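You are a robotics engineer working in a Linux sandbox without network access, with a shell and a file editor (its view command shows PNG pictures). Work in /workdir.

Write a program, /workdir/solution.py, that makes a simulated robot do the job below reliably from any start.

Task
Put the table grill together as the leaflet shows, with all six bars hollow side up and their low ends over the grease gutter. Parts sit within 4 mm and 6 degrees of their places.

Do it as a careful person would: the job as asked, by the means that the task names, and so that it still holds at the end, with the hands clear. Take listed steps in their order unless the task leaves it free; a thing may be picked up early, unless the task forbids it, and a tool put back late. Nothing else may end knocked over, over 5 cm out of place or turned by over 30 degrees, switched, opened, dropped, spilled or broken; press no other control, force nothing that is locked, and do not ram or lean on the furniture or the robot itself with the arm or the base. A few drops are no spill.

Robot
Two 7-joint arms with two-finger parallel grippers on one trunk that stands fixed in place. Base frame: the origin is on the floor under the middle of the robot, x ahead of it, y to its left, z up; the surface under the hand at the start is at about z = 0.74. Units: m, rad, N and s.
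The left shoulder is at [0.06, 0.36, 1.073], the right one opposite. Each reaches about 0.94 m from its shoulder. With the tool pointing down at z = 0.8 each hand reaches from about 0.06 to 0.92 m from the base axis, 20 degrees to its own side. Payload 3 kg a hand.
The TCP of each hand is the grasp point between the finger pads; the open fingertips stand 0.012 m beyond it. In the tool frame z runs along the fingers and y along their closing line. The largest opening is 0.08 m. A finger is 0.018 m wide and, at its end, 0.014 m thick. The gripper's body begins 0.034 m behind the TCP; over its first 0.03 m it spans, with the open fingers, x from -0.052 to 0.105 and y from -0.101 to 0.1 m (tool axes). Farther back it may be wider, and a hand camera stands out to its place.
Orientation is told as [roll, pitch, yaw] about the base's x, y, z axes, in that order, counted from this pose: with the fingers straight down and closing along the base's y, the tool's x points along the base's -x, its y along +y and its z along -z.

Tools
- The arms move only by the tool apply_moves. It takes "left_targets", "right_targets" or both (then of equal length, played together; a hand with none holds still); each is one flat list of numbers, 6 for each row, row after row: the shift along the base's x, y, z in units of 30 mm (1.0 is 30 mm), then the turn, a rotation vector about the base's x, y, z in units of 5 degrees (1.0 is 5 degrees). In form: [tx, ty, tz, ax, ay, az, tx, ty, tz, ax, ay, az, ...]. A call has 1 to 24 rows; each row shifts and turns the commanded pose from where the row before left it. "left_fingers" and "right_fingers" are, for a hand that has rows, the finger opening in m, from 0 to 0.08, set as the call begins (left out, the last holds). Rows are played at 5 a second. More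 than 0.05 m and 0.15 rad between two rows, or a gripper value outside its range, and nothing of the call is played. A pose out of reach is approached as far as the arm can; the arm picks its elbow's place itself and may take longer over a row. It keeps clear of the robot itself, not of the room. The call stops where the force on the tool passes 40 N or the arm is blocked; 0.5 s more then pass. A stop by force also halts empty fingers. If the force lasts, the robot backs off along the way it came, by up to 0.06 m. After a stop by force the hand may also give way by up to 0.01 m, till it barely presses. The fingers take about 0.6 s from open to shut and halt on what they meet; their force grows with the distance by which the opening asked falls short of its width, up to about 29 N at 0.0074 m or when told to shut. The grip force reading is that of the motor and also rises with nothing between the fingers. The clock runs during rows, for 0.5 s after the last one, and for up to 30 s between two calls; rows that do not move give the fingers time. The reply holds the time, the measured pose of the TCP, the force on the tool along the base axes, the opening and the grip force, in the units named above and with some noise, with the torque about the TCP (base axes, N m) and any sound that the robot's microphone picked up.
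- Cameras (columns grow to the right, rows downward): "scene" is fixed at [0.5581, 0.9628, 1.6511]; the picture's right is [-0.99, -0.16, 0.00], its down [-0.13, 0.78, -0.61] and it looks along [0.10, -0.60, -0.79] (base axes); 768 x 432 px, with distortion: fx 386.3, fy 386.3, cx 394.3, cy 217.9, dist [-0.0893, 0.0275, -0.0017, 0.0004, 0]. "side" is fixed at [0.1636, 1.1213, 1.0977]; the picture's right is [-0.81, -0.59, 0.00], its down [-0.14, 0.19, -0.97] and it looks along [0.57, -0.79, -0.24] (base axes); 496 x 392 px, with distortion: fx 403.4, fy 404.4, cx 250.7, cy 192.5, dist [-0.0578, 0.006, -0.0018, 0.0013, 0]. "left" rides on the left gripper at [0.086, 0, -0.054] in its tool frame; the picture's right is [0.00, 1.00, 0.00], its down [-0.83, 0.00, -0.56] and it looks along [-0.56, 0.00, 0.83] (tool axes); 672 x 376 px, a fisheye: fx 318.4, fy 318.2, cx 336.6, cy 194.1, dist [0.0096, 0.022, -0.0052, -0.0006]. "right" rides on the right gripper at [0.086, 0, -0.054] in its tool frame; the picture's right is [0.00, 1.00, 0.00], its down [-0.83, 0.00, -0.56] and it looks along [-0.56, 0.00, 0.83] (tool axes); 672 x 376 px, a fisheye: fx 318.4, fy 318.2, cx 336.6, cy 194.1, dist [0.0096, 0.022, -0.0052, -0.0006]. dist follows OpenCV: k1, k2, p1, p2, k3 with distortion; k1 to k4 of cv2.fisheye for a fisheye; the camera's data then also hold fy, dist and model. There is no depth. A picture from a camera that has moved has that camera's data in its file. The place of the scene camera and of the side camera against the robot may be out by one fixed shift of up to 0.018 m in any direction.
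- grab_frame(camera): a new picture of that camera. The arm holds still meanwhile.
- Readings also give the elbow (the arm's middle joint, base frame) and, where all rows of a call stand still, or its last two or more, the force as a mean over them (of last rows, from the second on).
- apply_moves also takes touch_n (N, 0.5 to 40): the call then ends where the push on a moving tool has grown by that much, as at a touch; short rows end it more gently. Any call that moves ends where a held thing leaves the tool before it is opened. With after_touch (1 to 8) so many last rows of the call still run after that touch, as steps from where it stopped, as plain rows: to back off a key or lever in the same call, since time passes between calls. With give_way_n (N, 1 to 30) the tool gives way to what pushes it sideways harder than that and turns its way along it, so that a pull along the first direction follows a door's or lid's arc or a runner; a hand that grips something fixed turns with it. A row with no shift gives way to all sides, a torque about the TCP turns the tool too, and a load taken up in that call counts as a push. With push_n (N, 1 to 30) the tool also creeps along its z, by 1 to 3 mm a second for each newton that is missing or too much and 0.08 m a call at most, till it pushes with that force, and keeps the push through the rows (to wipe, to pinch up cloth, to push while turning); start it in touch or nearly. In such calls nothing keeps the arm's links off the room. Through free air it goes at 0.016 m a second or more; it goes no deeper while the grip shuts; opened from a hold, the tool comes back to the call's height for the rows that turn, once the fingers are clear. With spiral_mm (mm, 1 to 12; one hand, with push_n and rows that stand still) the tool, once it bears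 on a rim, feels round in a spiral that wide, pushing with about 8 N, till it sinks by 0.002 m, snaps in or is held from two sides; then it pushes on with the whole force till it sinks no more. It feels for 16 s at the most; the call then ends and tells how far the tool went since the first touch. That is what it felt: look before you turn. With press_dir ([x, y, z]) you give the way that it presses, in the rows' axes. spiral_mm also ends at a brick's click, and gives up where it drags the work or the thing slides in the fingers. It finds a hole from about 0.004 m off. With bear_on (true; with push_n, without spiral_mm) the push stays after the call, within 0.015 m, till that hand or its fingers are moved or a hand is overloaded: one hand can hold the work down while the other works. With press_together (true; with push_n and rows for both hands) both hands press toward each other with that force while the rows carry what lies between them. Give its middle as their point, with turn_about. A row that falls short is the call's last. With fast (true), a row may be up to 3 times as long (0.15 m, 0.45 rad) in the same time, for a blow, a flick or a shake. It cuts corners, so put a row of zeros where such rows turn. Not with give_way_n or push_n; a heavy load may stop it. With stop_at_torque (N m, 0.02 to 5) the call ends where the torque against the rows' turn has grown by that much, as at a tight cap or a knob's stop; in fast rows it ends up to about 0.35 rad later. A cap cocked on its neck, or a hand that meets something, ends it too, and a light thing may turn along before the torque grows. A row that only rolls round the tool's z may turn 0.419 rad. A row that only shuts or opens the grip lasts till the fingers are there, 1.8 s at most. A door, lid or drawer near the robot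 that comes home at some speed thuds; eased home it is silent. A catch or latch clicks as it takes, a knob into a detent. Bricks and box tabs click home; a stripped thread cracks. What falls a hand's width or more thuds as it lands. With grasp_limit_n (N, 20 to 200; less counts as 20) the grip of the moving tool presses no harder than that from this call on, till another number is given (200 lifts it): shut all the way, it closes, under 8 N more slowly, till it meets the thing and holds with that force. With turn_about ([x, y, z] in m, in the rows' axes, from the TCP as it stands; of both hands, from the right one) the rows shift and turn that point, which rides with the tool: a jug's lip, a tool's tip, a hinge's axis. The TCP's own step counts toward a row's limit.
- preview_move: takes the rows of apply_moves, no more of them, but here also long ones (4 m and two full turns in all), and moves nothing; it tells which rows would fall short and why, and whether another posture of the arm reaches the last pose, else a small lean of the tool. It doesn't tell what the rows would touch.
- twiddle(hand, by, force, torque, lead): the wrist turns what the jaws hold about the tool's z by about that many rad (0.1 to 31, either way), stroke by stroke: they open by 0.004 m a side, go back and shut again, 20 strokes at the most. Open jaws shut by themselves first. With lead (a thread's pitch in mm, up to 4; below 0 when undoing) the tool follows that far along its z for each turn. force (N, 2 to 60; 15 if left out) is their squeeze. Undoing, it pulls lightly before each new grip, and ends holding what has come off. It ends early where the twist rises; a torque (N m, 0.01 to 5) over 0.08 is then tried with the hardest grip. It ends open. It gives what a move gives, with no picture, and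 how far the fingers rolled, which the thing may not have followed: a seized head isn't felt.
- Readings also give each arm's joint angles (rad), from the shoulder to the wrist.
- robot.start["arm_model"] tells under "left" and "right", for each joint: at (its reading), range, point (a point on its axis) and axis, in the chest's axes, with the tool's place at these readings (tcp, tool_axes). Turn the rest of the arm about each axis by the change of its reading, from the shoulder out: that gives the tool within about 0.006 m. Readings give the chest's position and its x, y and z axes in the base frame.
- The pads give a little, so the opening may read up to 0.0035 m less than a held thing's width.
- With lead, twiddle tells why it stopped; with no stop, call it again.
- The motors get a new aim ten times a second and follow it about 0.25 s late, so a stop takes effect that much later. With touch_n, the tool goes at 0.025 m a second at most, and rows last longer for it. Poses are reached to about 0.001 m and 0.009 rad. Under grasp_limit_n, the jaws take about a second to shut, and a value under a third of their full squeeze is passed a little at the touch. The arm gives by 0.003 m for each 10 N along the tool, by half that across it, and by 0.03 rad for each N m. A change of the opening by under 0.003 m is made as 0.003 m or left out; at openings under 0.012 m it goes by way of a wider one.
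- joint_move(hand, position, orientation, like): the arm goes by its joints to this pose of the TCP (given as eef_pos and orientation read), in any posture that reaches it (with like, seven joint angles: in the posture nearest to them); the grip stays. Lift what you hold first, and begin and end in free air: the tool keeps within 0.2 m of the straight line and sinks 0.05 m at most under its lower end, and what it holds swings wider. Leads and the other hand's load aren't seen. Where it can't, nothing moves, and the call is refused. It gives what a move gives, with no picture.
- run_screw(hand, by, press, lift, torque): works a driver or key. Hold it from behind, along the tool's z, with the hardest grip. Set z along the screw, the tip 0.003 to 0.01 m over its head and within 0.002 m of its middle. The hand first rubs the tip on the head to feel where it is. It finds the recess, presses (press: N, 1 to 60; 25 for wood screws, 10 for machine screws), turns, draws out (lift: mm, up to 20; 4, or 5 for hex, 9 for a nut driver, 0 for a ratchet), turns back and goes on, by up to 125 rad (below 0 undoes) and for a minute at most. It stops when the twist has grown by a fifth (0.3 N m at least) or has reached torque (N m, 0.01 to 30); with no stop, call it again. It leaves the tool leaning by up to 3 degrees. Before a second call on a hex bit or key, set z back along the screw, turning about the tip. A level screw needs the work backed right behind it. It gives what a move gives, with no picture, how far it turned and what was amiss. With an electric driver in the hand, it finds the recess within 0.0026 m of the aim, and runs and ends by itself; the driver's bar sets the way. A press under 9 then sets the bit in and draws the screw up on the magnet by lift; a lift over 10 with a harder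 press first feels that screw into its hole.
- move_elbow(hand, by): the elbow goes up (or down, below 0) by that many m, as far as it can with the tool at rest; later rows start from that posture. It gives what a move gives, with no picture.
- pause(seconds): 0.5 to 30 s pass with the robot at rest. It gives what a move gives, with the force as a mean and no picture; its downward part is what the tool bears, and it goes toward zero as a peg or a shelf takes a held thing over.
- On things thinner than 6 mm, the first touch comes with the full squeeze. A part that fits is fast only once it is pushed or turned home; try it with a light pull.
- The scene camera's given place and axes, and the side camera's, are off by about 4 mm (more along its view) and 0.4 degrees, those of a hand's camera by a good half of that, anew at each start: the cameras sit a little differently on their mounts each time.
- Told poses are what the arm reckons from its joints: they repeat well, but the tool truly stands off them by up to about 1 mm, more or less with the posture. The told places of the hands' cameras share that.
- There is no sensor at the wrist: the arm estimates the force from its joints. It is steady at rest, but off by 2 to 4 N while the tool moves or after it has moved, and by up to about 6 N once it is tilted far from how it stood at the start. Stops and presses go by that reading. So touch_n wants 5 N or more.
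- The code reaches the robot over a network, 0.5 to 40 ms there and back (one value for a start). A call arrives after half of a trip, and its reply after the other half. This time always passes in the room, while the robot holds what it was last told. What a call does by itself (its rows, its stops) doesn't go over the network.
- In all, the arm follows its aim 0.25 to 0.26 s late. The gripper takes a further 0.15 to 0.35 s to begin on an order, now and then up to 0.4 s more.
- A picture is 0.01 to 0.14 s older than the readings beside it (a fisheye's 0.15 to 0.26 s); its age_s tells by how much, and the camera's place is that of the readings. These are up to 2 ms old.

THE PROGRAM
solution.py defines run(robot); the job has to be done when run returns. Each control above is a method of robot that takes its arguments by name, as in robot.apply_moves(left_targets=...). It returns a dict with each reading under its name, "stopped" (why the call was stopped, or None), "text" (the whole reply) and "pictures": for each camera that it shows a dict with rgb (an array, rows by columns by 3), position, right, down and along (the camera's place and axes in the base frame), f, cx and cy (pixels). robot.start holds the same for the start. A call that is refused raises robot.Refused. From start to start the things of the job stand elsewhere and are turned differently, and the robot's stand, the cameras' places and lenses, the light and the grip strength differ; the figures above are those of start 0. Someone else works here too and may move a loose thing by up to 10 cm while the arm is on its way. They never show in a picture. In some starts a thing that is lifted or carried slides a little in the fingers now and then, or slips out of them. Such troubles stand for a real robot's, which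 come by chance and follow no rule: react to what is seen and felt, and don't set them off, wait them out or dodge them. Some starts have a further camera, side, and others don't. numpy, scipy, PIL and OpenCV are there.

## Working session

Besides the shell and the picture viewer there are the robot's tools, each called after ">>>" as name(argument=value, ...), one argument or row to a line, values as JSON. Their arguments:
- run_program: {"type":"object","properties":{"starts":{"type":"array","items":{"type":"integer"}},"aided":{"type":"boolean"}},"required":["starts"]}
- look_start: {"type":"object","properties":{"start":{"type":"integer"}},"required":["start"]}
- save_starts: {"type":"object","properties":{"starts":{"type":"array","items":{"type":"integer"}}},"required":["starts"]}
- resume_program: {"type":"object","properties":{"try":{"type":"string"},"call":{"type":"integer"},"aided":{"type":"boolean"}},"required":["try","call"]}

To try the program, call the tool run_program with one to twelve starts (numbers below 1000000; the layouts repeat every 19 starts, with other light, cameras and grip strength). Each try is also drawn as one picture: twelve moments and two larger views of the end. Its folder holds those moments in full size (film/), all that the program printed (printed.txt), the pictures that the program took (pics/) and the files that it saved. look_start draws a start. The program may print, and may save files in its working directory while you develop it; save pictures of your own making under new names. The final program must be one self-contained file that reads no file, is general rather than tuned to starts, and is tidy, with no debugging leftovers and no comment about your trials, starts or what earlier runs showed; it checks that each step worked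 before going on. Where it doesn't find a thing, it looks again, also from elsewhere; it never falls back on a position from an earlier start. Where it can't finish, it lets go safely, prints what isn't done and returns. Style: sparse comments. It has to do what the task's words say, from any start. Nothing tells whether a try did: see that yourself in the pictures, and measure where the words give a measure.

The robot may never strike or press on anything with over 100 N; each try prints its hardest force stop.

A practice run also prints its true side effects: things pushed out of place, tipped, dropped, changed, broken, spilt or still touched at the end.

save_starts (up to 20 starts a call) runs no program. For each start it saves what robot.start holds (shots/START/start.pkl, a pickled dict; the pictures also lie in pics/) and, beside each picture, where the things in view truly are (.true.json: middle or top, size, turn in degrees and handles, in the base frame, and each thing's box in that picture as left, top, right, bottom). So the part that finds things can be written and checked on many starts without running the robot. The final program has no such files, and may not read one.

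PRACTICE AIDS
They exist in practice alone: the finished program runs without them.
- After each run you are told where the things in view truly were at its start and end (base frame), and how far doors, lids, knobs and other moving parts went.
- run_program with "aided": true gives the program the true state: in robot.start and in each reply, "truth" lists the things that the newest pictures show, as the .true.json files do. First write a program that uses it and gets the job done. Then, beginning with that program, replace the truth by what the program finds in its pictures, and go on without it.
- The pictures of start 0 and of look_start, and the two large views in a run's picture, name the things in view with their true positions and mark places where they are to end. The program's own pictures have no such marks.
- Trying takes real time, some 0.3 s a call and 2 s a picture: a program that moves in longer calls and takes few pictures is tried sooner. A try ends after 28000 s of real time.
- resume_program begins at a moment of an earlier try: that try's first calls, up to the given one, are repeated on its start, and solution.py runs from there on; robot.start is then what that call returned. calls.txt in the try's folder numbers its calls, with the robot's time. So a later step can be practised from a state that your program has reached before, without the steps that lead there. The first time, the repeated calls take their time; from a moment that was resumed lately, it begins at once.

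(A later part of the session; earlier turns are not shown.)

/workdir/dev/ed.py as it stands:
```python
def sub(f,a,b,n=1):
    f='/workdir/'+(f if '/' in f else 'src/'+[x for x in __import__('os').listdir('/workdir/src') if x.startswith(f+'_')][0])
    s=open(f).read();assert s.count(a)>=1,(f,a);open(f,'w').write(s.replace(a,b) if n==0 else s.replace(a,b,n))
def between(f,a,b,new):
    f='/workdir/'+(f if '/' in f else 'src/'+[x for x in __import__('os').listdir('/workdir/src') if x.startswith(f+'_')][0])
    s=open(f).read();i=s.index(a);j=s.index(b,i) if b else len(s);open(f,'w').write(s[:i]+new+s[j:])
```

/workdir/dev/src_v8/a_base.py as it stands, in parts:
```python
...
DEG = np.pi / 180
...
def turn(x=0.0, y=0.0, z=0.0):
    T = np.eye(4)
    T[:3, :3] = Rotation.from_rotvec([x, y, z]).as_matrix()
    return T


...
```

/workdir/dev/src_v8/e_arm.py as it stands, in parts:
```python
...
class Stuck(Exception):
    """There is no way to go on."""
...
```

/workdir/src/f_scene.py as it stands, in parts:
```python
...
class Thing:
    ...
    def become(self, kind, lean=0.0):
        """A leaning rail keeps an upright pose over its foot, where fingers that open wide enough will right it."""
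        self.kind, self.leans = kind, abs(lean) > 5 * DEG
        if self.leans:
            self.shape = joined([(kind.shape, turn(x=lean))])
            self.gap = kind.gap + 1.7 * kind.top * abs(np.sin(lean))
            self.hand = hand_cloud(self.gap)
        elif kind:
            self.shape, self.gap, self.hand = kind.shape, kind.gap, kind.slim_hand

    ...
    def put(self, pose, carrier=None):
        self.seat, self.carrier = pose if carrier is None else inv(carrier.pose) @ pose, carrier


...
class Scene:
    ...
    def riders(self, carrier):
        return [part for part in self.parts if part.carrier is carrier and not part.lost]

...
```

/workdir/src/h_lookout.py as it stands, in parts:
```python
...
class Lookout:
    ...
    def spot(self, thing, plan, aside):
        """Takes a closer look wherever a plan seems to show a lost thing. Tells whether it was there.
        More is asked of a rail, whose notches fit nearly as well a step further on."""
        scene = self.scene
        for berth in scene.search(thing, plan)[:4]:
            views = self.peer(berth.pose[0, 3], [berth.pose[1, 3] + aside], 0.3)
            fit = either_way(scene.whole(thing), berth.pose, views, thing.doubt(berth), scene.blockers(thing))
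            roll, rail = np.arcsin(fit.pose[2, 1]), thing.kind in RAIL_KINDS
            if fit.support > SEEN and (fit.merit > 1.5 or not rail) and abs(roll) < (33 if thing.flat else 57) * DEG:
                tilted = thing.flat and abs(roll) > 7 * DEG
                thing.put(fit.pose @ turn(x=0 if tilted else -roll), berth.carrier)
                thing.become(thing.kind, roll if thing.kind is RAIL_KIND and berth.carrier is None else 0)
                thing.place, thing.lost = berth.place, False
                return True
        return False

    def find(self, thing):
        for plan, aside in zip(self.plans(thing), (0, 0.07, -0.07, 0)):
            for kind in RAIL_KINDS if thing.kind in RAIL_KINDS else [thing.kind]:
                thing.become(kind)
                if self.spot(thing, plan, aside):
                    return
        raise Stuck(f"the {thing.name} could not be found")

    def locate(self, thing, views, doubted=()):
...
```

View /workdir/dev/m1.png

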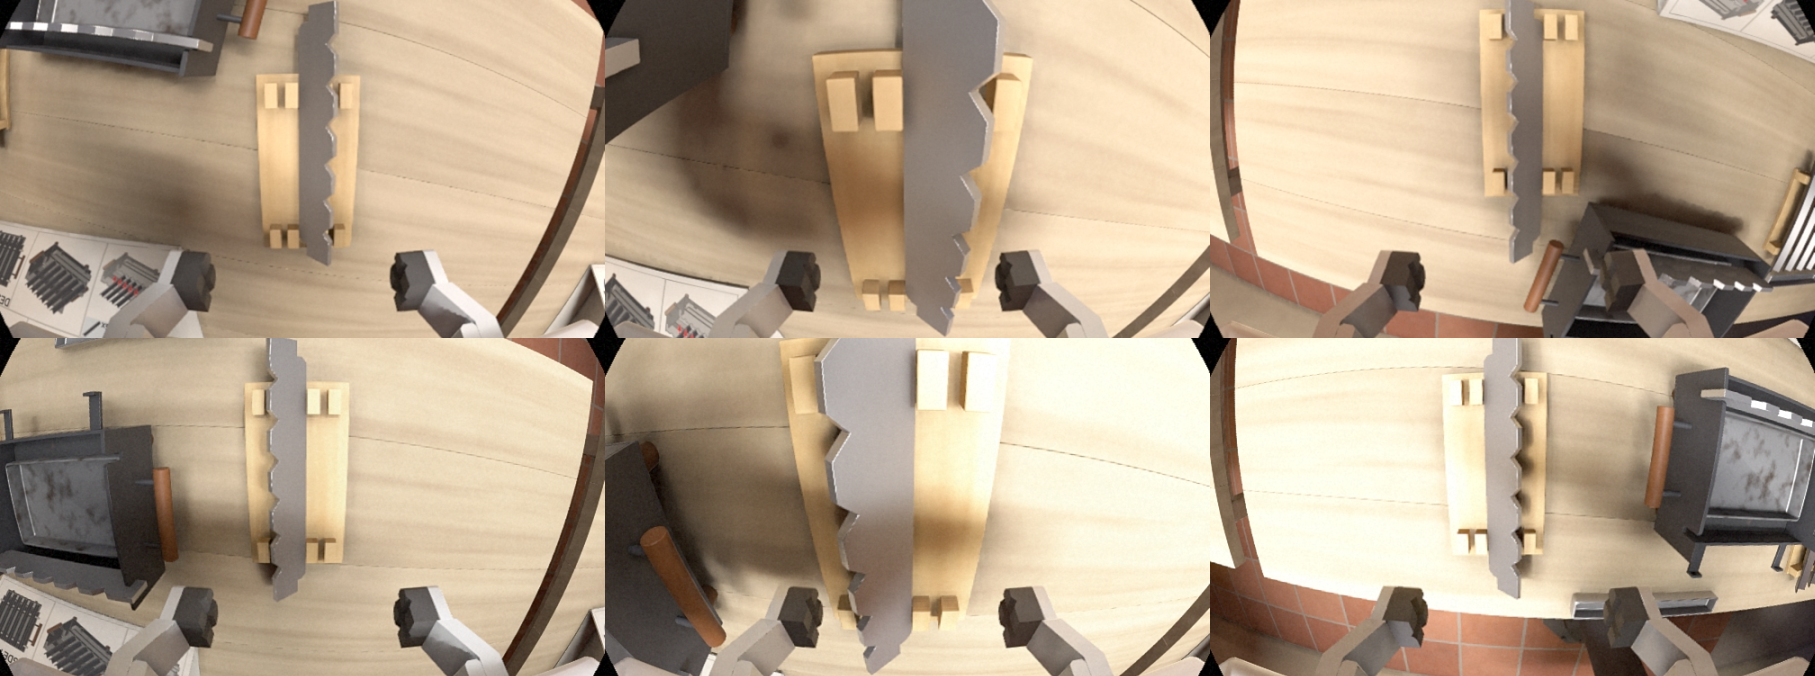

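```bash
cd /workdir; ls runs | tail -5; ls runs/087* | head -30; cat exp/common.py exp/trace.py exp/fresh.py exp/grade.py; cat dev/mont.py dev/mkresume.py dev/ed.py
```

```text
087_start154
087_start155
087_start156
087_start157
087_start158
runs/087_start152:
calls.txt
film
film.png
fits.json
log.json
pics
printed.txt
snaps.json
solution.py
trace.txt

runs/087_start154:
calls.txt
film
film.png
fits.json
log.json
pics
printed.txt
snaps.json
solution.py
trace.txt

runs/087_start155:
calls.txt
film
film.png
fits.json
log.json
np.set_printoptions(suppress=True,precision=1,linewidth=200)
RAIL_SET = joined([(RAIL_STAND, np.eye(4))] + [(RAIL, seat) for seat in RAIL_SEATS])
BAR_SET = joined([(BAR_STAND, np.eye(4))] + [(BAR, seat) for seat in BAR_SEATS])
def yaw_of(T): return np.arctan2(T[1, 0], T[0, 0])
def tpose(c,yaw,z=0.74): return shift(c[0],c[1],z)@turn(z=yaw*DEG)
def things(robot,cams=('scene',)):
    T=[]
    for c in cams: T+=robot.grab_frame(camera=c).get('truth',[])
    return T
def truelayout(T0):
    T=[]
    for t in T0:
        if not any(o['name']==t['name'] and o['centre']==t['centre'] for o in T): T.append(t)
    g=lambda n:[t for t in T if t['name']==n];L={}
    t=g('table brazier')[0];L['brazier']=tpose(t['centre'],t['yaw'])@shift(y=0.018)
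    t=g('coal pan')[0];L['pan']=tpose(t['centre'],t['yaw'])
    t=g('grease gutter')[0];L['gutter']=tpose(t['centre'],t['yaw'])
    r=g('notched rail');L['rails']=tpose(np.mean([t['centre'] for t in r],0),r[0]['yaw'])
    r=g('grill bar');L['bars']=tpose(np.mean([t['centre'] for t in r],0),r[0]['yaw']+90)
    return L
def fmt(T):
    v=to_vector(T);return '%s %s'%((v[:3]/MM).round(1),(v[3:]/DEG).round(1))
def grip(x,y,z,tilt): return shift(x*MM,y*MM,z*MM)@turn(y=tilt*DEG)@DOWNWARD
import json,pickle
LOG=[]
_look=Arm.look
def look(self):
    v=_look(self);LOG.append(dict(arm=self.name,tool=self.pose.tolist(),opening=self.opening,mount=self.mount.tolist()));json.dump(LOG,open('log.json','w'));return v
Arm.look=look
import time,traceback
T0=time.time()
_Fit=Fit.__init__
NAMES={id(BRAZIER):'brazier',id(PAN):'pan',id(GUTTER):'gutter',id(RAIL):'rail',id(FLAT_RAIL):'flat',id(BAR):'bar',id(BAR_SET):'barset',id(RAIL_SET):'railset'}
OUT=open('trace.txt','w')
JOB=[]
NCALL=[0]
def say(*a): print(*a,file=OUT,flush=True)
_whole=Scene.whole
def whole(self,thing,*a):
    s=_whole(self,thing,*a);s.label=NAMES.get(id(thing.shape),thing.name)+'+';return s
Scene.whole=whole
def finit(self,shape,guess,views,doubt,*a,**k):
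    _Fit(self,shape,guess,views,doubt,*a,**k)
    name=getattr(shape,'label',None) or NAMES.get(id(shape),'set')
    say('     fit',name,'v',[getattr(v,'n',-1) for v in views],'d',fmt(inv(guess)@self.pose),'sup %.2f n %d'%(self.support,self.count),'m %.2f'%self.merit)
    FITS.append(dict(shape=name.rstrip('+'),views=[getattr(v,'n',-1) for v in views],pose=self.pose.tolist(),support=float(self.support)));json.dump(FITS,open('fits.json','w'))
FITS=[]
Fit.__init__=finit
_look2=Arm.look
def look2(self):
    v=_look2(self);v.n=len(LOG)-1
    if TRUTH:
        LOG[-1]['truth']=[[t['name'],t['centre'],t['yaw'],t.get('tilt'),t.get('foot_top_z')] for t in TRUTH[0]]
        for p in (JOB[0].scene.riders(self) if JOB and JOB[0].scene else []):
            c=[t for t in TRUTH[0] if p.name.split()[-1] in t['name']]
            mid=carry(p.pose,[0,0,p.kind.top/2])
            if c: t=min(c,key=lambda t:np.linalg.norm(t['centre']-mid));c=np.array(t['centre']);say('   truth held',v.n,p.name,(carry(inv(self.pose),c)/MM).round(1),'off',(((c-mid)@p.pose[:3,:3])/MM).round(1),'tilt',t['tilt'],'h',round((t['foot_top_z'][1]-t['foot_top_z'][0])/MM))
    return v
TRUTH=[]
Arm.look=look2
_play=Arm.play
def play(self,poses,opening=None,touch=None):
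    ok=_play(self,poses,opening,touch)
    e=inv(poses[-1])@self.pose
    if not ok or opening is not None or touch or np.linalg.norm(e[:3,3])>0.0015: say('       play',NCALL[0],self.name,'ok' if ok else 'STOP',touch,'miss',fmt(e),'F',FORCE.get(self.name),'w %.1f'%(self.opening/MM))
    return ok
Arm.play=play
def show(x):
    if isinstance(x,Berth): return 'berth(%s %s %s)'%(x.carrier and x.carrier.name,x.place,fmt(x.seat))
    if isinstance(x,list): return str([show(y) for y in x])
    return x.name if hasattr(x,'name') else fmt(x) if isinstance(x,np.ndarray) and x.shape==(4,4) else str(x)[:30]
def snapshot():
    j=JOB[0]
    if j.scene.front is None: return
    S=j.scene;idx={id(t):i for i,t in enumerate(S.things)};idx.update({id(a):a.name for a in j.arms})
    SNAPS.append(dict(v=1,call=NCALL[0],view=len(LOG),front=list(S.front),mounts=[a.mount.tolist() for a in j.arms],things=[dict(seat=None if t.seat is None else t.seat.tolist(),carrier=idx.get(id(t.carrier)),place=t.place,lost=bool(t.lost),flat=t.flat) for t in S.things]))
    for k in ('goal','origin'):
        b=getattr(j,k,None);SNAPS[-1][k]=b and [b.seat.tolist(),idx.get(id(b.carrier)),b.place and int(b.place)]
    r=j.arms[0].robot.start;SNAPS[-1]['extra']=json.loads(json.dumps({k:r[k] for k in ('arm_model','chest position')},default=lambda a:a.tolist()))
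    json.dump(SNAPS,open('snaps.json','w'))
SNAPS=[];Q={};FORCE={}
def traced(name):
    f=getattr(Job,name)
    def g(self,*a,**k):
        if not JOB: JOB.append(self)
        say(name,' '.join(show(x) for x in a),'call %d t %.0f cpu %.0f'%(NCALL[0],time.time()-T0,time.process_time()),'q',*[np.round(q,1) for q in Q.values()]);snapshot()
        try: return f(self,*a,**k)
        except (Trouble,Stuck) as e:
            if not hasattr(e,'said'): e.said=1;say('!!',type(e).__name__,e)
            raise
        finally:
            if name=='inspect':
                for p in a[1]:
                    if p.place is not None: say('  => error',p.name,p.place,fmt(min((inv(p.kind.places[p.place])@p.seat@h for h in HALF_TURNS),key=lambda T:-T[0,0])))
    setattr(Job,name,g)
for n in ('survey','find','pick','place','let_go','inspect','drag','arrange','finish','nudge','adjust','draw_out','put_back','hand_over'):
    if hasattr(Job,n): traced(n)
class Spy:
    def __init__(s,r): s.r=r;s.start=r.start;s.Refused=r.Refused
    def __getattr__(s,n):
        f=getattr(s.r,n)
        def g(**k):
            NCALL[0]+=1;r=f(**k)
            if 'truth' in r and n=='grab_frame': TRUTH[:]=[r['truth']]
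            Q.update({a:r[a+'_joint angles'] for a in ('left','right') if a+'_joint angles' in r})
            FORCE.update({a:np.array(r[a+'_contact_force']) for a in ('left','right') if a+'_contact_force' in r})
            if r.get('stopped'): say('       stopped',NCALL[0],str(r['stopped'])[:200])
            for l in r.get('text','').split('\n'):
                if any(w in l.lower() for w in ('sound','thud','click','hear','short')): say('       text',NCALL[0],l[:200])
            return r
        return g
_run=run
def run(robot):
    try: _run(Spy(robot))
    except Exception: say(traceback.format_exc());print(traceback.format_exc()[-300:])
    print('real %.0f cpu %.0f'%(time.time()-T0,time.process_time()))
EXTRA={'arm_model': {'left': {'at': [0.07714, 0.06702, 0.05288, 1.99596, -0.00419, 1.07879, 0.13299], 'range': [[-2.86234, 2.86234], [-1.72788, 1.72788], [-2.86234, 2.86234], [0.10472, 3.03687], [-2.86234, 2.86234], [-0.57596, 3.12414], [-3.64774, 2.07694]], 'point': [[0.06, 0.36, 0.0], [0.06, 0.36, 0.0], [0.0811, 0.3584, 0.3153], [0.1627, 0.3477, 0.3098], [0.5369, 0.2984, 0.201], [0.5369, 0.2984, 0.201], [0.6241, 0.2869, 0.094]], 'axis': [[0.0, 0.0, -1.0], [0.0771, 0.997, 0.0], [-0.0668, 0.0052, -0.9978], [0.1295, 0.9916, -0.0035], [-0.8737, 0.1158, 0.4725], [0.1315, 0.9913, 0.0002], [0.0002, -0.0002, 1.0]], 'slides': [False, False, False, False, False, False, False], 'tcp': [0.6241, 0.2869, -0.006], 'tool_axes': [[-1.0, -0.0011, 0.0002], [-0.0011, 1.0, 0.0002], [-0.0002, 0.0002, -1.0]]}, 'right': {'at': [0.38031, -0.05725, 0.0932, 2.17695, 0.00785, 1.02049, 0.47246], 'range': [[-2.86234, 2.86234], [-1.72788, 1.72788], [-2.86234, 2.86234], [0.10472, 3.03687], [-2.86234, 2.86234], [-0.57596, 3.12414], [-3.64774, 2.07694]], 'point': [[0.06, -0.36, 0.0], [0.06, -0.36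, 0.0], [0.0432, -0.3667, 0.3155], [0.1165, -0.3291, 0.3202], [0.4467, -0.1608, 0.1901], [0.4467, -0.1608, 0.1901], [0.5252, -0.1209, 0.0832]], 'axis': [[0.0, 0.0, 1.0], [-0.3712, 0.9285, 0.0], [-0.0531, -0.0212, 0.9984], [-0.4558, 0.8901, -0.0053], [0.7604, 0.3863, -0.522], [-0.4521, 0.8919, 0.0014], [0.0002, 0.0017, -1.0]], 'slides': [False, False, False, False, False, False, False], 'tcp': [0.5252, -0.1207, -0.0168], 'tool_axes': [[-1.0, 0.0033, -0.0002], [0.0033, 1.0, 0.0017], [0.0002, 0.0017, -1.0]]}}, 'chest position': [0.0, -0.0002, 1.0729]}
_spy=Spy.__init__
def spy(s,r):
    _spy(s,r)
    if 'arm_model' not in r.start or not {'left','right'}<=set(r.start.get('pictures',{})):
        s.start=dict(EXTRA,**r.start);s.start['pictures']={a:r.grab_frame(camera=a)['pictures'][a] for a in ('left','right')}
Spy.__init__=spy
_finish=Job.finish
def finish(self):
    _finish(self)
    T=[]
    for t in things(self.robot,('scene','left','right')):
        if not any(o['name']==t['name'] and o['centre']==t['centre'] for o in T): T.append(t)
    if not T: return
    b=[t for t in T if 'brazier' in t['name']][0];out=[]
    B=self.scene.brazier.pose;yaw=yaw_of(B) if abs(wrap(yaw_of(B)-b['yaw']*DEG))<1*DEG else b['yaw']*DEG
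    B=tpose(b['centre'],yaw/DEG)@shift(y=0.018)
    for k in (PAN_KIND,RAIL_KIND,GUTTER_KIND,BAR_KIND):
        e=[min(np.linalg.norm(carry(B@p,[0,0,k.top/2])-t['centre']) for p in k.places)/MM for t in T if k.name.split()[-1] in t['name'] and 'block' not in t['name']]
        out.append('%s %dx %.1f'%(k.name[:4],len(e),max(e or [-1])))
    print('GRADE',*out)
Job.finish=finish
import cv2,numpy as np,sys
def mont(files,cols,out,scale=1.0,labels=None):
    ims=[cv2.imread(f) if isinstance(f,str) else f for f in files]
    ims=[cv2.resize(i,None,fx=scale,fy=scale,interpolation=cv2.INTER_AREA if scale<1 else cv2.INTER_CUBIC) for i in ims]
    h=max(i.shape[0] for i in ims);w=max(i.shape[1] for i in ims)
    rows=(len(ims)+cols-1)//cols
    M=np.zeros((rows*h,cols*w,3),np.uint8)
    for k,i in enumerate(ims):
        r,c=divmod(k,cols);M[r*h:r*h+i.shape[0],c*w:c*w+i.shape[1]]=i
        if labels: cv2.putText(M,str(labels[k]),(c*w+5,r*h+20),0,0.6,(0,255,255),2)
    cv2.imwrite(out,M)
def gam(f,g=0.55):
    i=cv2.imread(f) if isinstance(f,str) else f
    return (255*(i/255.)**g).astype(np.uint8)
import sys,json,glob,pickle
d=glob.glob('/workdir/runs/'+sys.argv[1]+'*')[0];call=int(sys.argv[2])
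s=[x for x in json.load(open(d+'/snaps.json')) if x['call']<=call][-1]
n=int(d.split('start')[-1].split('_')[0])
st=pickle.load(open(f'/workdir/shots/{n%19}/start.pkl','rb'))
import numpy as np
def plain(x):
    if isinstance(x,dict): return {k:plain(v) for k,v in x.items()}
    if isinstance(x,(list,tuple,np.ndarray)): return [plain(v) for v in x]
    return x.item() if hasattr(x,'item') else x
s['extra']=s.get('extra') or {k:plain(st[k]) for k in ('arm_model','chest position')}
open('/workdir/exp/state.py','w').write('STATE='+repr(s)+'''
def restore(self):
    if not JOB: JOB.append(self)
    S=self.scene;S.front=tuple(STATE['front']);T=list(S.things);self.overview=True
    if not STATE.get('v'): T[1],T[2]=T[2],T[1]
    for a,m in zip(self.arms,STATE['mounts']): a.mount[:]=m
    for t,d in zip(T,STATE['things']):
        c=d['carrier'];t.seat=d['seat'] and np.array(d['seat']);t.place=d['place'];t.lost=d['lost']
        if d.get('flat'): t.become(FLAT_KIND)
        t.carrier=None if c is None else {a.name:a for a in self.arms}[c] if isinstance(c,str) else T[c]
    for k in ('goal','origin'):
        b=STATE.get(k)
        if b: setattr(self,k,Berth(np.array(b[0]),None if b[1] is None else T[b[1]],b[2]))
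    self.arranged=True
    if 'after_restore' in globals(): after_restore(self)
Job.survey=restore
_spy=Spy.__init__
def spy(s,r):
    _spy(s,r);s.start=dict(STATE['extra'],**r.start);NCALL[0]=%d
    s.start['pictures']={a:r.grab_frame(camera=a)['pictures'][a] for a in ('left','right')}
Spy.__init__=spy
'''%call)
print('snapshot at call',s['call'])
def sub(f,a,b,n=1):
    f='/workdir/'+(f if '/' in f else 'src/'+[x for x in __import__('os').listdir('/workdir/src') if x.startswith(f+'_')][0])
    s=open(f).read();assert s.count(a)>=1,(f,a);open(f,'w').write(s.replace(a,b) if n==0 else s.replace(a,b,n))
def between(f,a,b,new):
    f='/workdir/'+(f if '/' in f else 'src/'+[x for x in __import__('os').listdir('/workdir/src') if x.startswith(f+'_')][0])
    s=open(f).read();i=s.index(a);j=s.index(b,i) if b else len(s);open(f,'w').write(s[:i]+new+s[j:])
```

```bash
cd /workdir/dev; python3 - <<'P'
from ed import *
between('h','                tilted = thing.flat and abs(roll) > 7 * DEG','                thing.place, thing.lost = berth.place, False',
'''                slant = 0 if abs(roll) < 7 * DEG or berth.carrier else 1 if thing.flat else 0.4
                thing.put(fit.pose @ turn(x=(slant - 1) * roll), berth.carrier)
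                thing.become(thing.kind, (1 - slant) * roll if slant else 0)
''')
sub('f','''"""A leaning rail keeps an upright pose over its foot, where fingers that open wide enough will right it."""
        self.kind, self.leans = kind, abs(lean) > 5 * DEG
        if self.leans:''','''"""A rail may lean further than its pose says. Fingers that open wide enough raise it by that as they shut."""
        self.kind, self.leans = kind, bool(lean)
        if self.leans:''')
sub('h','''        raise Stuck(f"the {thing.name} could not be found")
''','''        if thing.seat is None or thing not in self.scene.stands or self.scene.riders(thing):
            raise Stuck(f"the {thing.name} could not be found")
        thing.lost = False
''')
P
cd ..; cat src/g_plan.py | sed -n 1,215p
```

```text
def outline(x, y, z, centre=(0, 0)):
    return box_cloud(np.array([x, y, 0]) * MM, 0.012) + np.array([*centre, z]) * MM


def leaning(degrees):
    """A tool pose that leans towards -y, with the fingertips' lower edge at the origin."""
    return turn(x=degrees * DEG) @ turn(z=-90 * DEG) @ TIPS @ shift(0.009)


FOOTPRINT = np.vstack([outline(124, 89, 5), outline(160, 51, 46), outline(115, 20, 48, (0, -105))])
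FEET = outline(106, 70, 0)
PINCHES = [shift(x * MM, y * MM, z * MM) @ turn(z=yaw * DEG) @ turn(x=lean * DEG) @ DOWNWARD for lean in (0, -14, 14)
           for x, y, z, yaw in [(0, -81, 57, 0), (-35, -81, 57, 0), (35, -81, 57, 0), (0, 81, 72, 0),
                                (-116, 0, 90, 90), (116, 0, 90, 90)]]
PINCH_OPENING = 0.016
DIP = leaning(50)
DIP_OPENING = 0.04
# Fingertips behind a wall of the brazier reach further than a pinch, but can only pull.
HOOKS = [turn(z=yaw * DEG) @ shift(0, (17 - wall) * MM, (top - 10) * MM) @ leaning(42)
         for yaw, wall, top in ((0, 83, 62), (180, 83, 80), (90, 118, 98), (-90, 118, 98))]
# Where fingertips go into a tray, to pull it along -y.
DIPS = {GUTTER_KIND: [shift(x, 0, 0.007) for x in np.linspace(-0.03, 0.03, 5)],
        PAN_KIND: [shift(0, -0.03, 0.012), turn(z=90 * DEG) @ shift(0, -0.077, 0.012)]}
PRESS_OPENING = 0.012
PRESSES = np.array([shift(x, 0, FLAT_KIND.top) @ turn(z=yaw * DEG) @ turn(y=tilt * DEG) @ TIPS
                    @ shift(np.sign(tilt) * 0.009) for x in np.arange(-0.108, 0.11, 0.036)
                    for yaw in range(0, 360, 30) for tilt in (0, -15, 15, 30, 45)])


@functools.lru_cache(None)
def built_up(kind, without=None):
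    """The brazier's relief with the parts up to this kind in their places."""
    return Relief([(BRAZIER, np.eye(4))] + [(k.shape, place) for k in KINDS[:KINDS.index(kind) + 1]
                                            for i, place in enumerate(k.places) if (k, i) != (kind, without)])


@functools.lru_cache(None)
def placings(kind, place):
    """Tool poses for a place, in the brazier's frame, and the cost of having to let go above it."""
    tools = kind.places[place] @ HALF_TURNS[:, None] @ kind.grips
    rise = built_up(kind, place).overlap(tools, kind.hand)
    return tools, np.where(rise < kind.drop, np.clip(rise + 2 * MM, 0, None) * 100, np.inf)


def strain(arm, tools):
    """A cost that grows near the arm's limits and is infinite beyond them."""
    slack, twist = arm.slack(tools), arm.heading(tools)[1]
    cost = np.clip(1 - slack / 0.02, 0, 1) ** 2 + 0.2 * (twist / arm.TWIST) ** 2
    return np.where((slack > 0) & (twist < arm.TWIST), cost, np.inf)


class Planner:
    """Chooses arms and grips, and where the brazier has to stand for them."""

    BLOCKED = 100.0
    DRAG = 3.0
    CLEARING = 4.0
    OVERHUNG = 6.0

    def __init__(self, scene, arms):
        self.scene, self.arms = scene, arms
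        self.gutter = next((part for part in scene.todo(GUTTER_KIND) if part.carrier is None), None)
        self.reliefs = {}

    def around(self, part):
        if part not in self.reliefs:
            later = KINDS[KINDS.index(part.kind):] + [None]
            self.reliefs[part] = self.scene.relief([t for t in self.scene.loose() if t is not part and t.kind in later])
        return self.reliefs[part]

    def pick_costs(self, part, pose, around, brazier):
        """Costs by arm, half turn and grip."""
        kind = part.kind
        tools = pose @ HALF_TURNS[:, None] @ kind.grips
        costs = np.array([strain(arm, tools) for arm in self.arms])
        near = np.isfinite(costs).any(0)
        overlap = np.zeros(near.shape)
        overlap[near] = np.maximum(around.overlap(tools[near], part.hand),
                                   built_up(kind, 0).overlap(inv(brazier) @ tools[near], part.hand))
        overhung = built_up(kind, 0).overlap(inv(brazier) @ pose, kind.rim) > 0
        return np.where(overlap < -1 * MM, costs + self.OVERHUNG * overhung, np.inf)

    def way_out(self, part):
        """The shortest level shift that takes a part out from under whatever overhangs it."""
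        around = self.scene.relief([thing for thing in self.scene.things if thing is not part])
        shifts = np.array([shift(far * np.cos(way), far * np.sin(way))
                           for far in np.arange(0, 0.08, 0.01) for way in np.arange(16) * np.pi / 8])
        return shifts[np.argmax(around.overlap(shifts @ part.pose, part.kind.rim) < 0.01)]

    def shunned(self, part, grips):
        """Costs by arm, half turn and grip for being like a grip that has failed on the part."""
        costs = np.zeros((2, 2, len(grips)))
        for arm, failed in part.failed_grips:
            apart = (HALF_TURNS[:, None] @ grips - failed)[..., :3, :] * (1, 1, 1, 25)
            costs[self.arms.index(arm)] += 2 * np.exp(-(apart ** 2).sum((2, 3)))
        return costs

    def place_costs(self, kind, place, brazier):
        tools, costs = placings(kind, place)
        return np.array([strain(arm, brazier @ tools) + costs + kind.costs for arm in self.arms])

    def pairing(self, kind, brazier):
        """Pairs the parts of a kind with its free places: a list of (cost, part, place)."""
        parts, places = self.scene.todo(kind), self.scene.free_places(kind)
        picks = [self.pick_costs(part, part.pose, self.around(part), brazier).min(1) for part in parts]
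        puts = [self.place_costs(kind, place, brazier).min(1) for place in places]
        table = np.reshape([min((a + b).min(), self.BLOCKED) for a in picks for b in puts], (len(parts), len(places)))
        return [(table[i, j], parts[i], places[j]) for i, j in zip(*linear_sum_assignment(table))]

    def drag(self, goal):
        """The best (cost, arm, grip, whether it only hooks) for sliding the brazier to the goal."""
        brazier = self.scene.brazier.pose
        move = inv(brazier)[:2, :2] @ (goal - brazier)[:2, 3]
        way = unit(move)
        options = [(np.inf, None, None, False)]
        for arm, (grip, hooks) in itertools.product(self.arms, self.handholds):
            if not hooks or way @ unit(grip[:2, 2]) < -0.95 and np.linalg.norm(move) < 0.11:
                lever = abs(grip[0, 3] * way[1] - grip[1, 3] * way[0])
                awkward = (lever / 0.07) ** 2 + (8 if hooks else 50 * (1 + grip[2, 2]))
                options.append((strain(arm, np.array([brazier, goal]) @ grip).max() + awkward, arm, grip, hooks))
        return min(options, key=lambda option: option[0])

    def handholds(self):
        scene = self.scene
        riders, pose = scene.riders(scene.brazier), scene.brazier.pose
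        grips = PINCHES + [part.seat @ shift(x, 0, 0.032) @ DOWNWARD for part in riders
                           if part.kind is RAIL_KIND and part.place is not None for x in np.arange(-0.09, 0.1, 0.018)]
        holds = [(grip @ half, False) for grip in grips for half in HALF_TURNS] + [(hook, True) for hook in HOOKS]
        hands = {False: hand_cloud(PINCH_OPENING, slim=True), True: hand_cloud(DIP_OPENING)}
        relief = scene.relief(scene.loose() + [scene.brazier] + riders)
        return [(grip, hooks) for grip, hooks in holds if relief.overlap(pose @ grip, hands[hooks]) < 0]

    def runs_into(self, relief, goal):
        """Whether the brazier would meet something on its way. It may move off from what is close to it."""
        start = self.scene.brazier.pose
        near = relief.overlap(np.linspace(start, goal, int(np.linalg.norm(goal - start) / 0.01) + 2), FOOTPRINT) > 0
        return near[3 * near[0]:].any()

    def clearing(self):
        """The cost of setting the gutter aside."""
        picks = self.pick_costs(self.gutter, self.gutter.pose, self.around(self.gutter), self.scene.brazier.pose)
        return self.CLEARING if np.isfinite(picks).any() else np.inf

    def judge(self, goal, in_the_way):
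        """The cost of the rest of the job with the brazier at the goal, and whether the gutter must be set aside."""
        total, clear = 0.0, False
        for rank, kind in enumerate(kind for kind in KINDS if kind.places):
            costs = [cost for cost, _, _ in self.pairing(kind, goal)]
            if kind is GUTTER_KIND and self.gutter:
                if goal is not self.scene.brazier.pose:
                    overshot = shift(*0.012 * unit((self.gutter.pose - goal)[:2, 3])) @ goal
                    costs = [max(costs[0], self.pairing(kind, overshot)[0][0])]
                aside = min(self.place_costs(kind, 0, goal).min(), self.BLOCKED) + self.clearing
                clear = in_the_way or aside < costs[0]
                costs = [aside] if clear else costs
            total += sum(cost * (1 if cost < self.BLOCKED else 7 ** (3 - rank)) for cost in costs)
        return total, clear

    def stations(self):
        """Places for the brazier, the best first: (cost, pose, whether the gutter must be set aside)."""
        scene, here = self.scene, self.scene.brazier.pose
        fixed = scene.relief([thing for thing in scene.loose() if thing is not self.gutter])
        gutter = self.gutter and scene.relief([self.gutter])
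        cost, clear = self.judge(here, False)
        found = [(cost, here, clear)]
        for dx, dy in itertools.product(np.arange(-0.28, 0.09, 0.02), np.arange(-0.16, 0.17, 0.02)):
            goal, length = shift(dx, dy) @ here, np.hypot(dx, dy)
            if length < 0.03 or not 0.03 < scene.inside_edge(carry(goal, FEET)) < 0.23 or self.runs_into(fixed, goal):
                continue
            effort = self.DRAG + 5 * length + self.drag(goal)[0]
            if effort < cost:
                rest, clear = self.judge(goal, gutter and self.runs_into(gutter, goal))
                found.append((effort + rest, goal, clear))
        return sorted([station for station in found if station[0] < np.inf], key=lambda station: station[0])

    def transfer(self, part, pick_costs, place_costs):
        """The best (cost, arm, grip in the part's frame, half turn at the place)."""
        total = pick_costs[:, :, None] + place_costs[:, None]
        arm, before, after, grip = np.unravel_index(total.argmin(), total.shape)
        return total.min(), self.arms[arm], HALF_TURNS[before] @ part.kind.grips[grip], HALF_TURNS[before ^ after]

    def next_step(self):
        """The next arm, part, grip and berth, or None if no part can be done from here."""
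        scene, brazier = self.scene, self.scene.brazier.pose
        kind = scene.next_kind()
        if kind is FLAT_KIND:
            return self.lift_flat(scene.todo(kind)[0])
        pairs = [pair for pair in self.pairing(kind, brazier) if pair[0] < self.BLOCKED]
        if not pairs:
            return None
        _, part, place = min(pairs, key=lambda pair: (scene.neighbours(pair[1]), pair[0]))
        picks = self.pick_costs(part, part.pose, self.around(part), brazier) + self.shunned(part, kind.grips)
        _, arm, grip, half = self.transfer(part, picks, self.place_costs(kind, place, brazier))
        return arm, part, grip, Berth(kind.places[place] @ half, scene.brazier, place)

    def rail_arm(self):
        return min(self.arms, key=lambda arm: np.linalg.norm(arm.shoulder - self.scene.stands[1].pose[:3, 3]))

    def lift_costs(self, rail, pose):
        """Costs by half turn and grip of lifting a fallen rail from a pose."""
        costs = self.pick_costs(rail, pose, self.around(rail), self.scene.brazier.pose)
        return (costs + FLAT_KIND.costs + self.shunned(rail, FLAT_KIND.grips))[self.arms.index(self.rail_arm())]

    def lift_flat(self, rail):
        costs = self.lift_costs(rail, rail.pose)
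        half, grip = np.unravel_index(costs.argmin(), costs.shape)
        return costs.min() < np.inf and (self.rail_arm(), rail, HALF_TURNS[half] @ FLAT_KIND.grips[grip], None)

    def rail_grip(self, arm):
        """The grip with which an arm best sets a rail in the brazier, and the berth for it."""
        brazier, places = self.scene.brazier, self.scene.free_places(RAIL_KIND)
        costs = np.array([self.place_costs(RAIL_KIND, place, brazier.pose)[self.arms.index(arm)] for place in places])
        i, half, grip = np.unravel_index(costs.argmin(), costs.shape)
```

```bash
cd /workdir; sed -n '/def spot/,/def locate/p' src/h_lookout.py; dev/build.sh exp/common.py exp/trace.py exp/grade.py exp/x31.py
```

```text
    def spot(self, thing, plan, aside):
        """Takes a closer look wherever a plan seems to show a lost thing. Tells whether it was there.
        More is asked of a rail, whose notches fit nearly as well a step further on."""
        scene = self.scene
        for berth in scene.search(thing, plan)[:4]:
            views = self.peer(berth.pose[0, 3], [berth.pose[1, 3] + aside], 0.3)
            fit = either_way(scene.whole(thing), berth.pose, views, thing.doubt(berth), scene.blockers(thing))
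            roll, rail = np.arcsin(fit.pose[2, 1]), thing.kind in RAIL_KINDS
            if fit.support > SEEN and (fit.merit > 1.5 or not rail) and abs(roll) < (33 if thing.flat else 57) * DEG:
                slant = 0 if abs(roll) < 7 * DEG or berth.carrier else 1 if thing.flat else 0.4
                thing.put(fit.pose @ turn(x=(slant - 1) * roll), berth.carrier)
                thing.become(thing.kind, (1 - slant) * roll if slant else 0)
                thing.place, thing.lost = berth.place, False
                return True
        return False

    def find(self, thing):
        for plan, aside in zip(self.plans(thing), (0, 0.07, -0.07, 0)):
            for kind in RAIL_KINDS if thing.kind in RAIL_KINDS else [thing.kind]:
                thing.become(kind)
                if self.spot(thing, plan, aside):
                    return
        if thing.seat is None or thing not in self.scene.stands or self.scene.riders(thing):
            raise Stuck(f"the {thing.name} could not be found")
        thing.lost = False

    def locate(self, thing, views, doubted=()):
1912 solution.py
```

>>> run_program(
  starts=[152,154,156,157,158,159],
  aided=true,
)

```text
start 152: the program ran to its end; ended at 429 s after 209 calls; force stops 0; side effects: none; picture: runs/088_start152/film.png
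truly, at the start (base frame, m): table brazier middle [0.767, 0.216, 0.789], turned -84.0 degrees; coal pan middle [0.732, 0.678, 0.754], turned 143.0 degrees; grease gutter middle [0.57, 0.243, 0.75], turned -99.0 degrees; notched rail middle [0.802, 0.503, 0.771], turned 9.0 degrees; notched rail middle [0.81, 0.454, 0.771], turned 9.0 degrees; grill bar middle [0.696, -0.001, 0.769], turned -88.0 degrees; grill bar middle [0.697, -0.041, 0.769], turned -88.0 degrees; grill bar middle [0.698, -0.081, 0.769], turned -88.0 degrees; grill bar middle [0.699, -0.121, 0.769], turned -88.0 degrees; grill bar middle [0.701, -0.161, 0.769], turned -88.0 degrees; grill bar middle [0.702, -0.201, 0.769], turned -88.0 degrees; notched block middle [0.699, -0.101, 0.754], turned -88.0 degrees
truly, at the end (base frame, m): table brazier middle [0.767, 0.216, 0.789], turned -84.0 degrees; coal pan middle [0.785, 0.219, 0.778], turned 96.0 degrees; grease gutter middle [0.57, 0.243, 0.75], turned -99.0 degrees; notched rail middle [0.845, 0.223, 0.831], turned -84.0 degrees; notched rail middle [0.726, 0.211, 0.823], turned -84.0 degrees; grill bar middle [0.696, -0.001, 0.769], turned -88.0 degrees; grill bar middle [0.697, -0.041, 0.769], turned -88.0 degrees; grill bar middle [0.698, -0.081, 0.769], turned -88.0 degrees; grill bar middle [0.699, -0.121, 0.769], turned -88.0 degrees; grill bar middle [0.701, -0.161, 0.769], turned -88.0 degrees; grill bar middle [0.702, -0.201, 0.769], turned -88.0 degrees
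Trying again: the coal pan has left the fingers.
Trying again: the left arm was stopped on its way.
Trying again: the coal pan has left the fingers.
leant 1 -20
Trying again: the rail has left the fingers.
found gap 51 z12 None [47, 0]
Trying again: the fingers did not get hold of the rail.
Trying again: the fingers did not get hold of the rail.
Trying again: the fingers did not get hold of the rail.
Trying again: the fingers did not get hold of the rail.
Trying again: the fingers did not get hold of the rail.
Stopping: enough.
GRADE coal 1x 1.3 rail 2x 1.1 gutt 1x 134.1 bar 6x 346.3
Not in place: 1 x gutter, 6 x bar
real 483 cpu 56

start 154: the program ran to its end; ended at 429 s after 197 calls; force stops 0; side effects: none; picture: runs/088_start154/film.png
truly, at the start (base frame, m): table brazier middle [0.748, 0.165, 0.789], turned -93.0 degrees; coal pan middle [0.729, 0.659, 0.754], turned 50.0 degrees; grease gutter middle [0.603, -0.017, 0.75], turned 88.0 degrees; notched rail middle [0.811, 0.451, 0.771], turned 11.0 degrees; notched rail middle [0.82, 0.402, 0.771], turned 11.0 degrees; grill bar middle [0.765, -0.034, 0.769], turned -88.0 degrees; grill bar middle [0.766, -0.074, 0.769], turned -88.0 degrees; grill bar middle [0.768, -0.114, 0.769], turned -88.0 degrees; grill bar middle [0.769, -0.154, 0.769], turned -88.0 degrees; grill bar middle [0.77, -0.194, 0.769], turned -88.0 degrees; grill bar middle [0.771, -0.234, 0.769], turned -88.0 degrees; slotted block middle [0.816, 0.426, 0.752], turned -79.0 degrees
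truly, at the end (base frame, m): table brazier middle [0.633, 0.199, 0.789], turned -99.0 degrees; coal pan middle [0.652, 0.198, 0.778], turned -99.0 degrees; grease gutter middle [0.641, -0.174, 0.75], turned 90.0 degrees; notched rail middle [0.71, 0.188, 0.831], turned -99.0 degrees; notched rail middle [0.592, 0.205, 0.823], turned -99.0 degrees; grill bar middle [0.765, -0.034, 0.769], turned -88.0 degrees; grill bar middle [0.766, -0.074, 0.769], turned -88.0 degrees; grill bar middle [0.768, -0.114, 0.769], turned -88.0 degrees; grill bar middle [0.769, -0.154, 0.769], turned -88.0 degrees; grill bar middle [0.77, -0.194, 0.769], turned -88.0 degrees; grill bar middle [0.771, -0.234, 0.769], turned -88.0 degrees
leant 1 21
Trying again: the rail has left the fingers.
found gap 51 z12 None [0, 47]
Trying again: the bar stand is no longer where it was.
Trying again: the bar stand is no longer where it was.
Stopping: enough.
GRADE coal 1x 2.3 rail 2x 1.2 gutt 1x 399.9 bar 6x 381.2
Not in place: 1 x gutter, 6 x bar
real 539 cpu 55

start 156: the program ran to its end; ended at 293 s after 142 calls; force stops 0; side effects: none; picture: runs/088_start156/film.png
truly, at the start (base frame, m): table brazier middle [0.778, 0.216, 0.789], turned -87.0 degrees; coal pan middle [0.781, 0.685, 0.754], turned 149.0 degrees; grease gutter middle [0.634, 0.341, 0.75], turned -92.0 degrees; notched rail middle [0.779, 0.533, 0.771], turned -1.0 degrees; notched rail middle [0.778, 0.483, 0.771], turned -1.0 degrees; grill bar middle [0.685, -0.012, 0.769], turned -68.0 degrees; grill bar middle [0.701, -0.049, 0.769], turned -68.0 degrees; grill bar middle [0.716, -0.086, 0.769], turned -68.0 degrees; grill bar middle [0.731, -0.123, 0.769], turned -68.0 degrees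; grill bar middle [0.746, -0.16, 0.769], turned -68.0 degrees; grill bar middle [0.762, -0.197, 0.769], turned -68.0 degrees; notched block middle [0.723, -0.104, 0.754], turned -68.0 degrees
truly, at the end (base frame, m): table brazier middle [0.778, 0.216, 0.789], turned -87.0 degrees; coal pan middle [0.795, 0.218, 0.778], turned 94.0 degrees; grease gutter middle [0.634, 0.341, 0.75], turned -92.0 degrees; notched rail middle [0.736, 0.214, 0.823], turned -87.0 degrees; notched rail middle [0.855, 0.221, 0.831], turned 93.0 degrees; grill bar middle [0.685, -0.012, 0.769], turned -68.0 degrees; grill bar middle [0.701, -0.049, 0.769], turned -68.0 degrees; grill bar middle [0.716, -0.086, 0.769], turned -68.0 degrees; grill bar middle [0.731, -0.123, 0.769], turned -68.0 degrees; grill bar middle [0.746, -0.16, 0.769], turned -68.0 degrees; grill bar middle [0.762, -0.197, 0.769], turned -68.0 degrees
leant 1 -22
Trying again: the rail has left the fingers.
found gap 51 z13 None [0, 47]
Trying again: the fingers did not get hold of the rail.
Trying again: the fingers did not get hold of the rail.
Stopping: enough.
GRADE coal 1x 1.5 rail 2x 0.9 gutt 1x 155.2 bar 6x 333.6
Not in place: 1 x gutter, 6 x bar
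real 359 cpu 41

start 157: the program ran to its end; ended at 367 s after 166 calls; force stops 0; side effects: none; picture: runs/088_start157/film.png
truly, at the start (base frame, m): table brazier middle [0.843, 0.012, 0.789], turned -92.0 degrees; coal pan middle [0.84, 0.482, 0.754], turned 8.0 degrees; grease gutter middle [0.638, 0.007, 0.75], turned 84.0 degrees; notched rail middle [0.794, 0.298, 0.771], turned 8.0 degrees; notched rail middle [0.8, 0.249, 0.771], turned 8.0 degrees; grill bar middle [0.786, -0.204, 0.769], turned -89.0 degrees; grill bar middle [0.786, -0.244, 0.769], turned -89.0 degrees; grill bar middle [0.787, -0.284, 0.769], turned -89.0 degrees; grill bar middle [0.788, -0.324, 0.769], turned -89.0 degrees; grill bar middle [0.789, -0.364, 0.769], turned -89.0 degrees; grill bar middle [0.79, -0.404, 0.769], turned -89.0 degrees; notched block middle [0.788, -0.304, 0.754], turned -89.0 degrees; slotted block middle [0.797, 0.273, 0.752], turned -82.0 degrees
truly, at the end (base frame, m): table brazier middle [0.665, 0.05, 0.789], turned -92.0 degrees; coal pan middle [0.682, 0.05, 0.778], turned 88.0 degrees; grease gutter middle [0.644, -0.255, 0.75], turned 90.0 degrees; notched rail middle [0.622, 0.052, 0.823], turned -92.0 degrees; notched rail middle [0.743, 0.048, 0.831], turned 88.0 degrees; grill bar middle [0.786, -0.204, 0.769], turned -89.0 degrees; grill bar middle [0.786, -0.244, 0.769], turned -89.0 degrees; grill bar middle [0.787, -0.284, 0.769], turned -89.0 degrees; grill bar middle [0.788, -0.324, 0.769], turned -89.0 degrees; grill bar middle [0.789, -0.364, 0.769], turned -89.0 degrees; grill bar middle [0.79, -0.404, 0.769], turned -89.0 degrees
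leant 1 -27
Trying again: the rail has left the fingers.
found gap 51 z12 None [0, 47]
Trying again: the fingers did not get hold of the rail.
Stopping: enough.
GRADE coal 1x 1.3 rail 2x 1.2 gutt 1x 318.7 bar 6x 391.5
Not in place: 1 x gutter, 6 x bar
real 439 cpu 48

start 158: the program ran to its end; ended at 370 s after 174 calls; force stops 0; side effects: none; picture: runs/088_start158/film.png
truly, at the start (base frame, m): table brazier middle [0.789, 0.171, 0.789], turned -89.0 degrees; coal pan middle [0.681, 0.626, 0.754], turned -92.0 degrees; grease gutter middle [0.622, 0.167, 0.75], turned -78.0 degrees; notched rail middle [0.708, 0.441, 0.771], turned 5.0 degrees; notched rail middle [0.712, 0.391, 0.771], turned 5.0 degrees; grill bar middle [0.665, -0.055, 0.769], turned -78.0 degrees; grill bar middle [0.673, -0.095, 0.769], turned -78.0 degrees; grill bar middle [0.682, -0.134, 0.769], turned -78.0 degrees; grill bar middle [0.69, -0.173, 0.769], turned -78.0 degrees; grill bar middle [0.698, -0.212, 0.769], turned -78.0 degrees; grill bar middle [0.707, -0.251, 0.769], turned -78.0 degrees; slotted block middle [0.71, 0.416, 0.752], turned -85.0 degrees; notched block middle [0.686, -0.153, 0.754], turned -78.0 degrees
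truly, at the end (base frame, m): table brazier middle [0.733, 0.148, 0.789], turned -88.0 degrees; coal pan middle [0.752, 0.148, 0.778], turned -87.0 degrees; grease gutter middle [0.551, 0.229, 0.75], turned -90.0 degrees; notched rail middle [0.811, 0.151, 0.831], turned -88.0 degrees; notched rail middle [0.692, 0.146, 0.823], turned 92.0 degrees; grill bar middle [0.665, -0.055, 0.769], turned -78.0 degrees; grill bar middle [0.673, -0.095, 0.769], turned -78.0 degrees; grill bar middle [0.682, -0.134, 0.769], turned -78.0 degrees; grill bar middle [0.69, -0.173, 0.769], turned -78.0 degrees; grill bar middle [0.698, -0.212, 0.769], turned -78.0 degrees; grill bar middle [0.707, -0.251, 0.769], turned -78.0 degrees; slotted block middle [0.711, 0.421, 0.752], turned -85.0 degrees
leant 1 20
Trying again: the rail has left the fingers.
found gap 51 z12 None [0, 47]
Trying again: the fingers did not get hold of the rail.
Stopping: enough.
GRADE coal 1x 1.3 rail 2x 1.1 gutt 1x 142.9 bar 6x 320.6
Not in place: 1 x gutter, 6 x bar
real 453 cpu 51

start 159: the program ran to its end; ended at 255 s after 110 calls; force stops 0; side effects: none; picture: runs/088_start159/film.png
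truly, at the start (base frame, m): table brazier middle [0.899, 0.104, 0.789], turned -93.0 degrees; coal pan middle [0.833, 0.521, 0.754], turned 164.0 degrees; grease gutter middle [0.684, 0.273, 0.75], turned -99.0 degrees; notched rail middle [0.864, 0.37, 0.771], turned -4.0 degrees; notched rail middle [0.861, 0.32, 0.771], turned -4.0 degrees; grill bar middle [0.773, -0.115, 0.769], turned -98.0 degrees; grill bar middle [0.767, -0.155, 0.769], turned -98.0 degrees; grill bar middle [0.762, -0.194, 0.769], turned -98.0 degrees; grill bar middle [0.756, -0.234, 0.769], turned -98.0 degrees; grill bar middle [0.751, -0.274, 0.769], turned -98.0 degrees; grill bar middle [0.746, -0.313, 0.769], turned -98.0 degrees; notched block middle [0.759, -0.214, 0.754], turned -98.0 degrees
truly, at the end (base frame, m): table brazier middle [0.716, 0.102, 0.789], turned -98.0 degrees; coal pan middle [0.734, 0.101, 0.778], turned 82.0 degrees; grease gutter middle [0.677, 0.407, 0.75], turned 90.0 degrees; notched rail middle [0.846, 0.338, 0.771], turned -3.0 degrees; notched rail middle [0.861, 0.309, 0.771], turned -4.0 degrees; grill bar middle [0.773, -0.115, 0.769], turned -98.0 degrees; grill bar middle [0.767, -0.155, 0.769], turned -98.0 degrees; grill bar middle [0.762, -0.194, 0.769], turned -98.0 degrees; grill bar middle [0.756, -0.234, 0.769], turned -98.0 degrees; grill bar middle [0.751, -0.274, 0.769], turned -98.0 degrees; grill bar middle [0.746, -0.313, 0.769], turned -98.0 degrees
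leant 2 -26
Trying again: the rail has left the fingers.
found gap 18 z6 None [0, 0]
Stopping: no arm can take a rail to its place.
GRADE coal 1x 1.6 rail 2x 259.5 gutt 1x 302.1 bar 6x 336.2
Not in place: 2 x rail, 1 x gutter, 6 x bar
real 310 cpu 42
```

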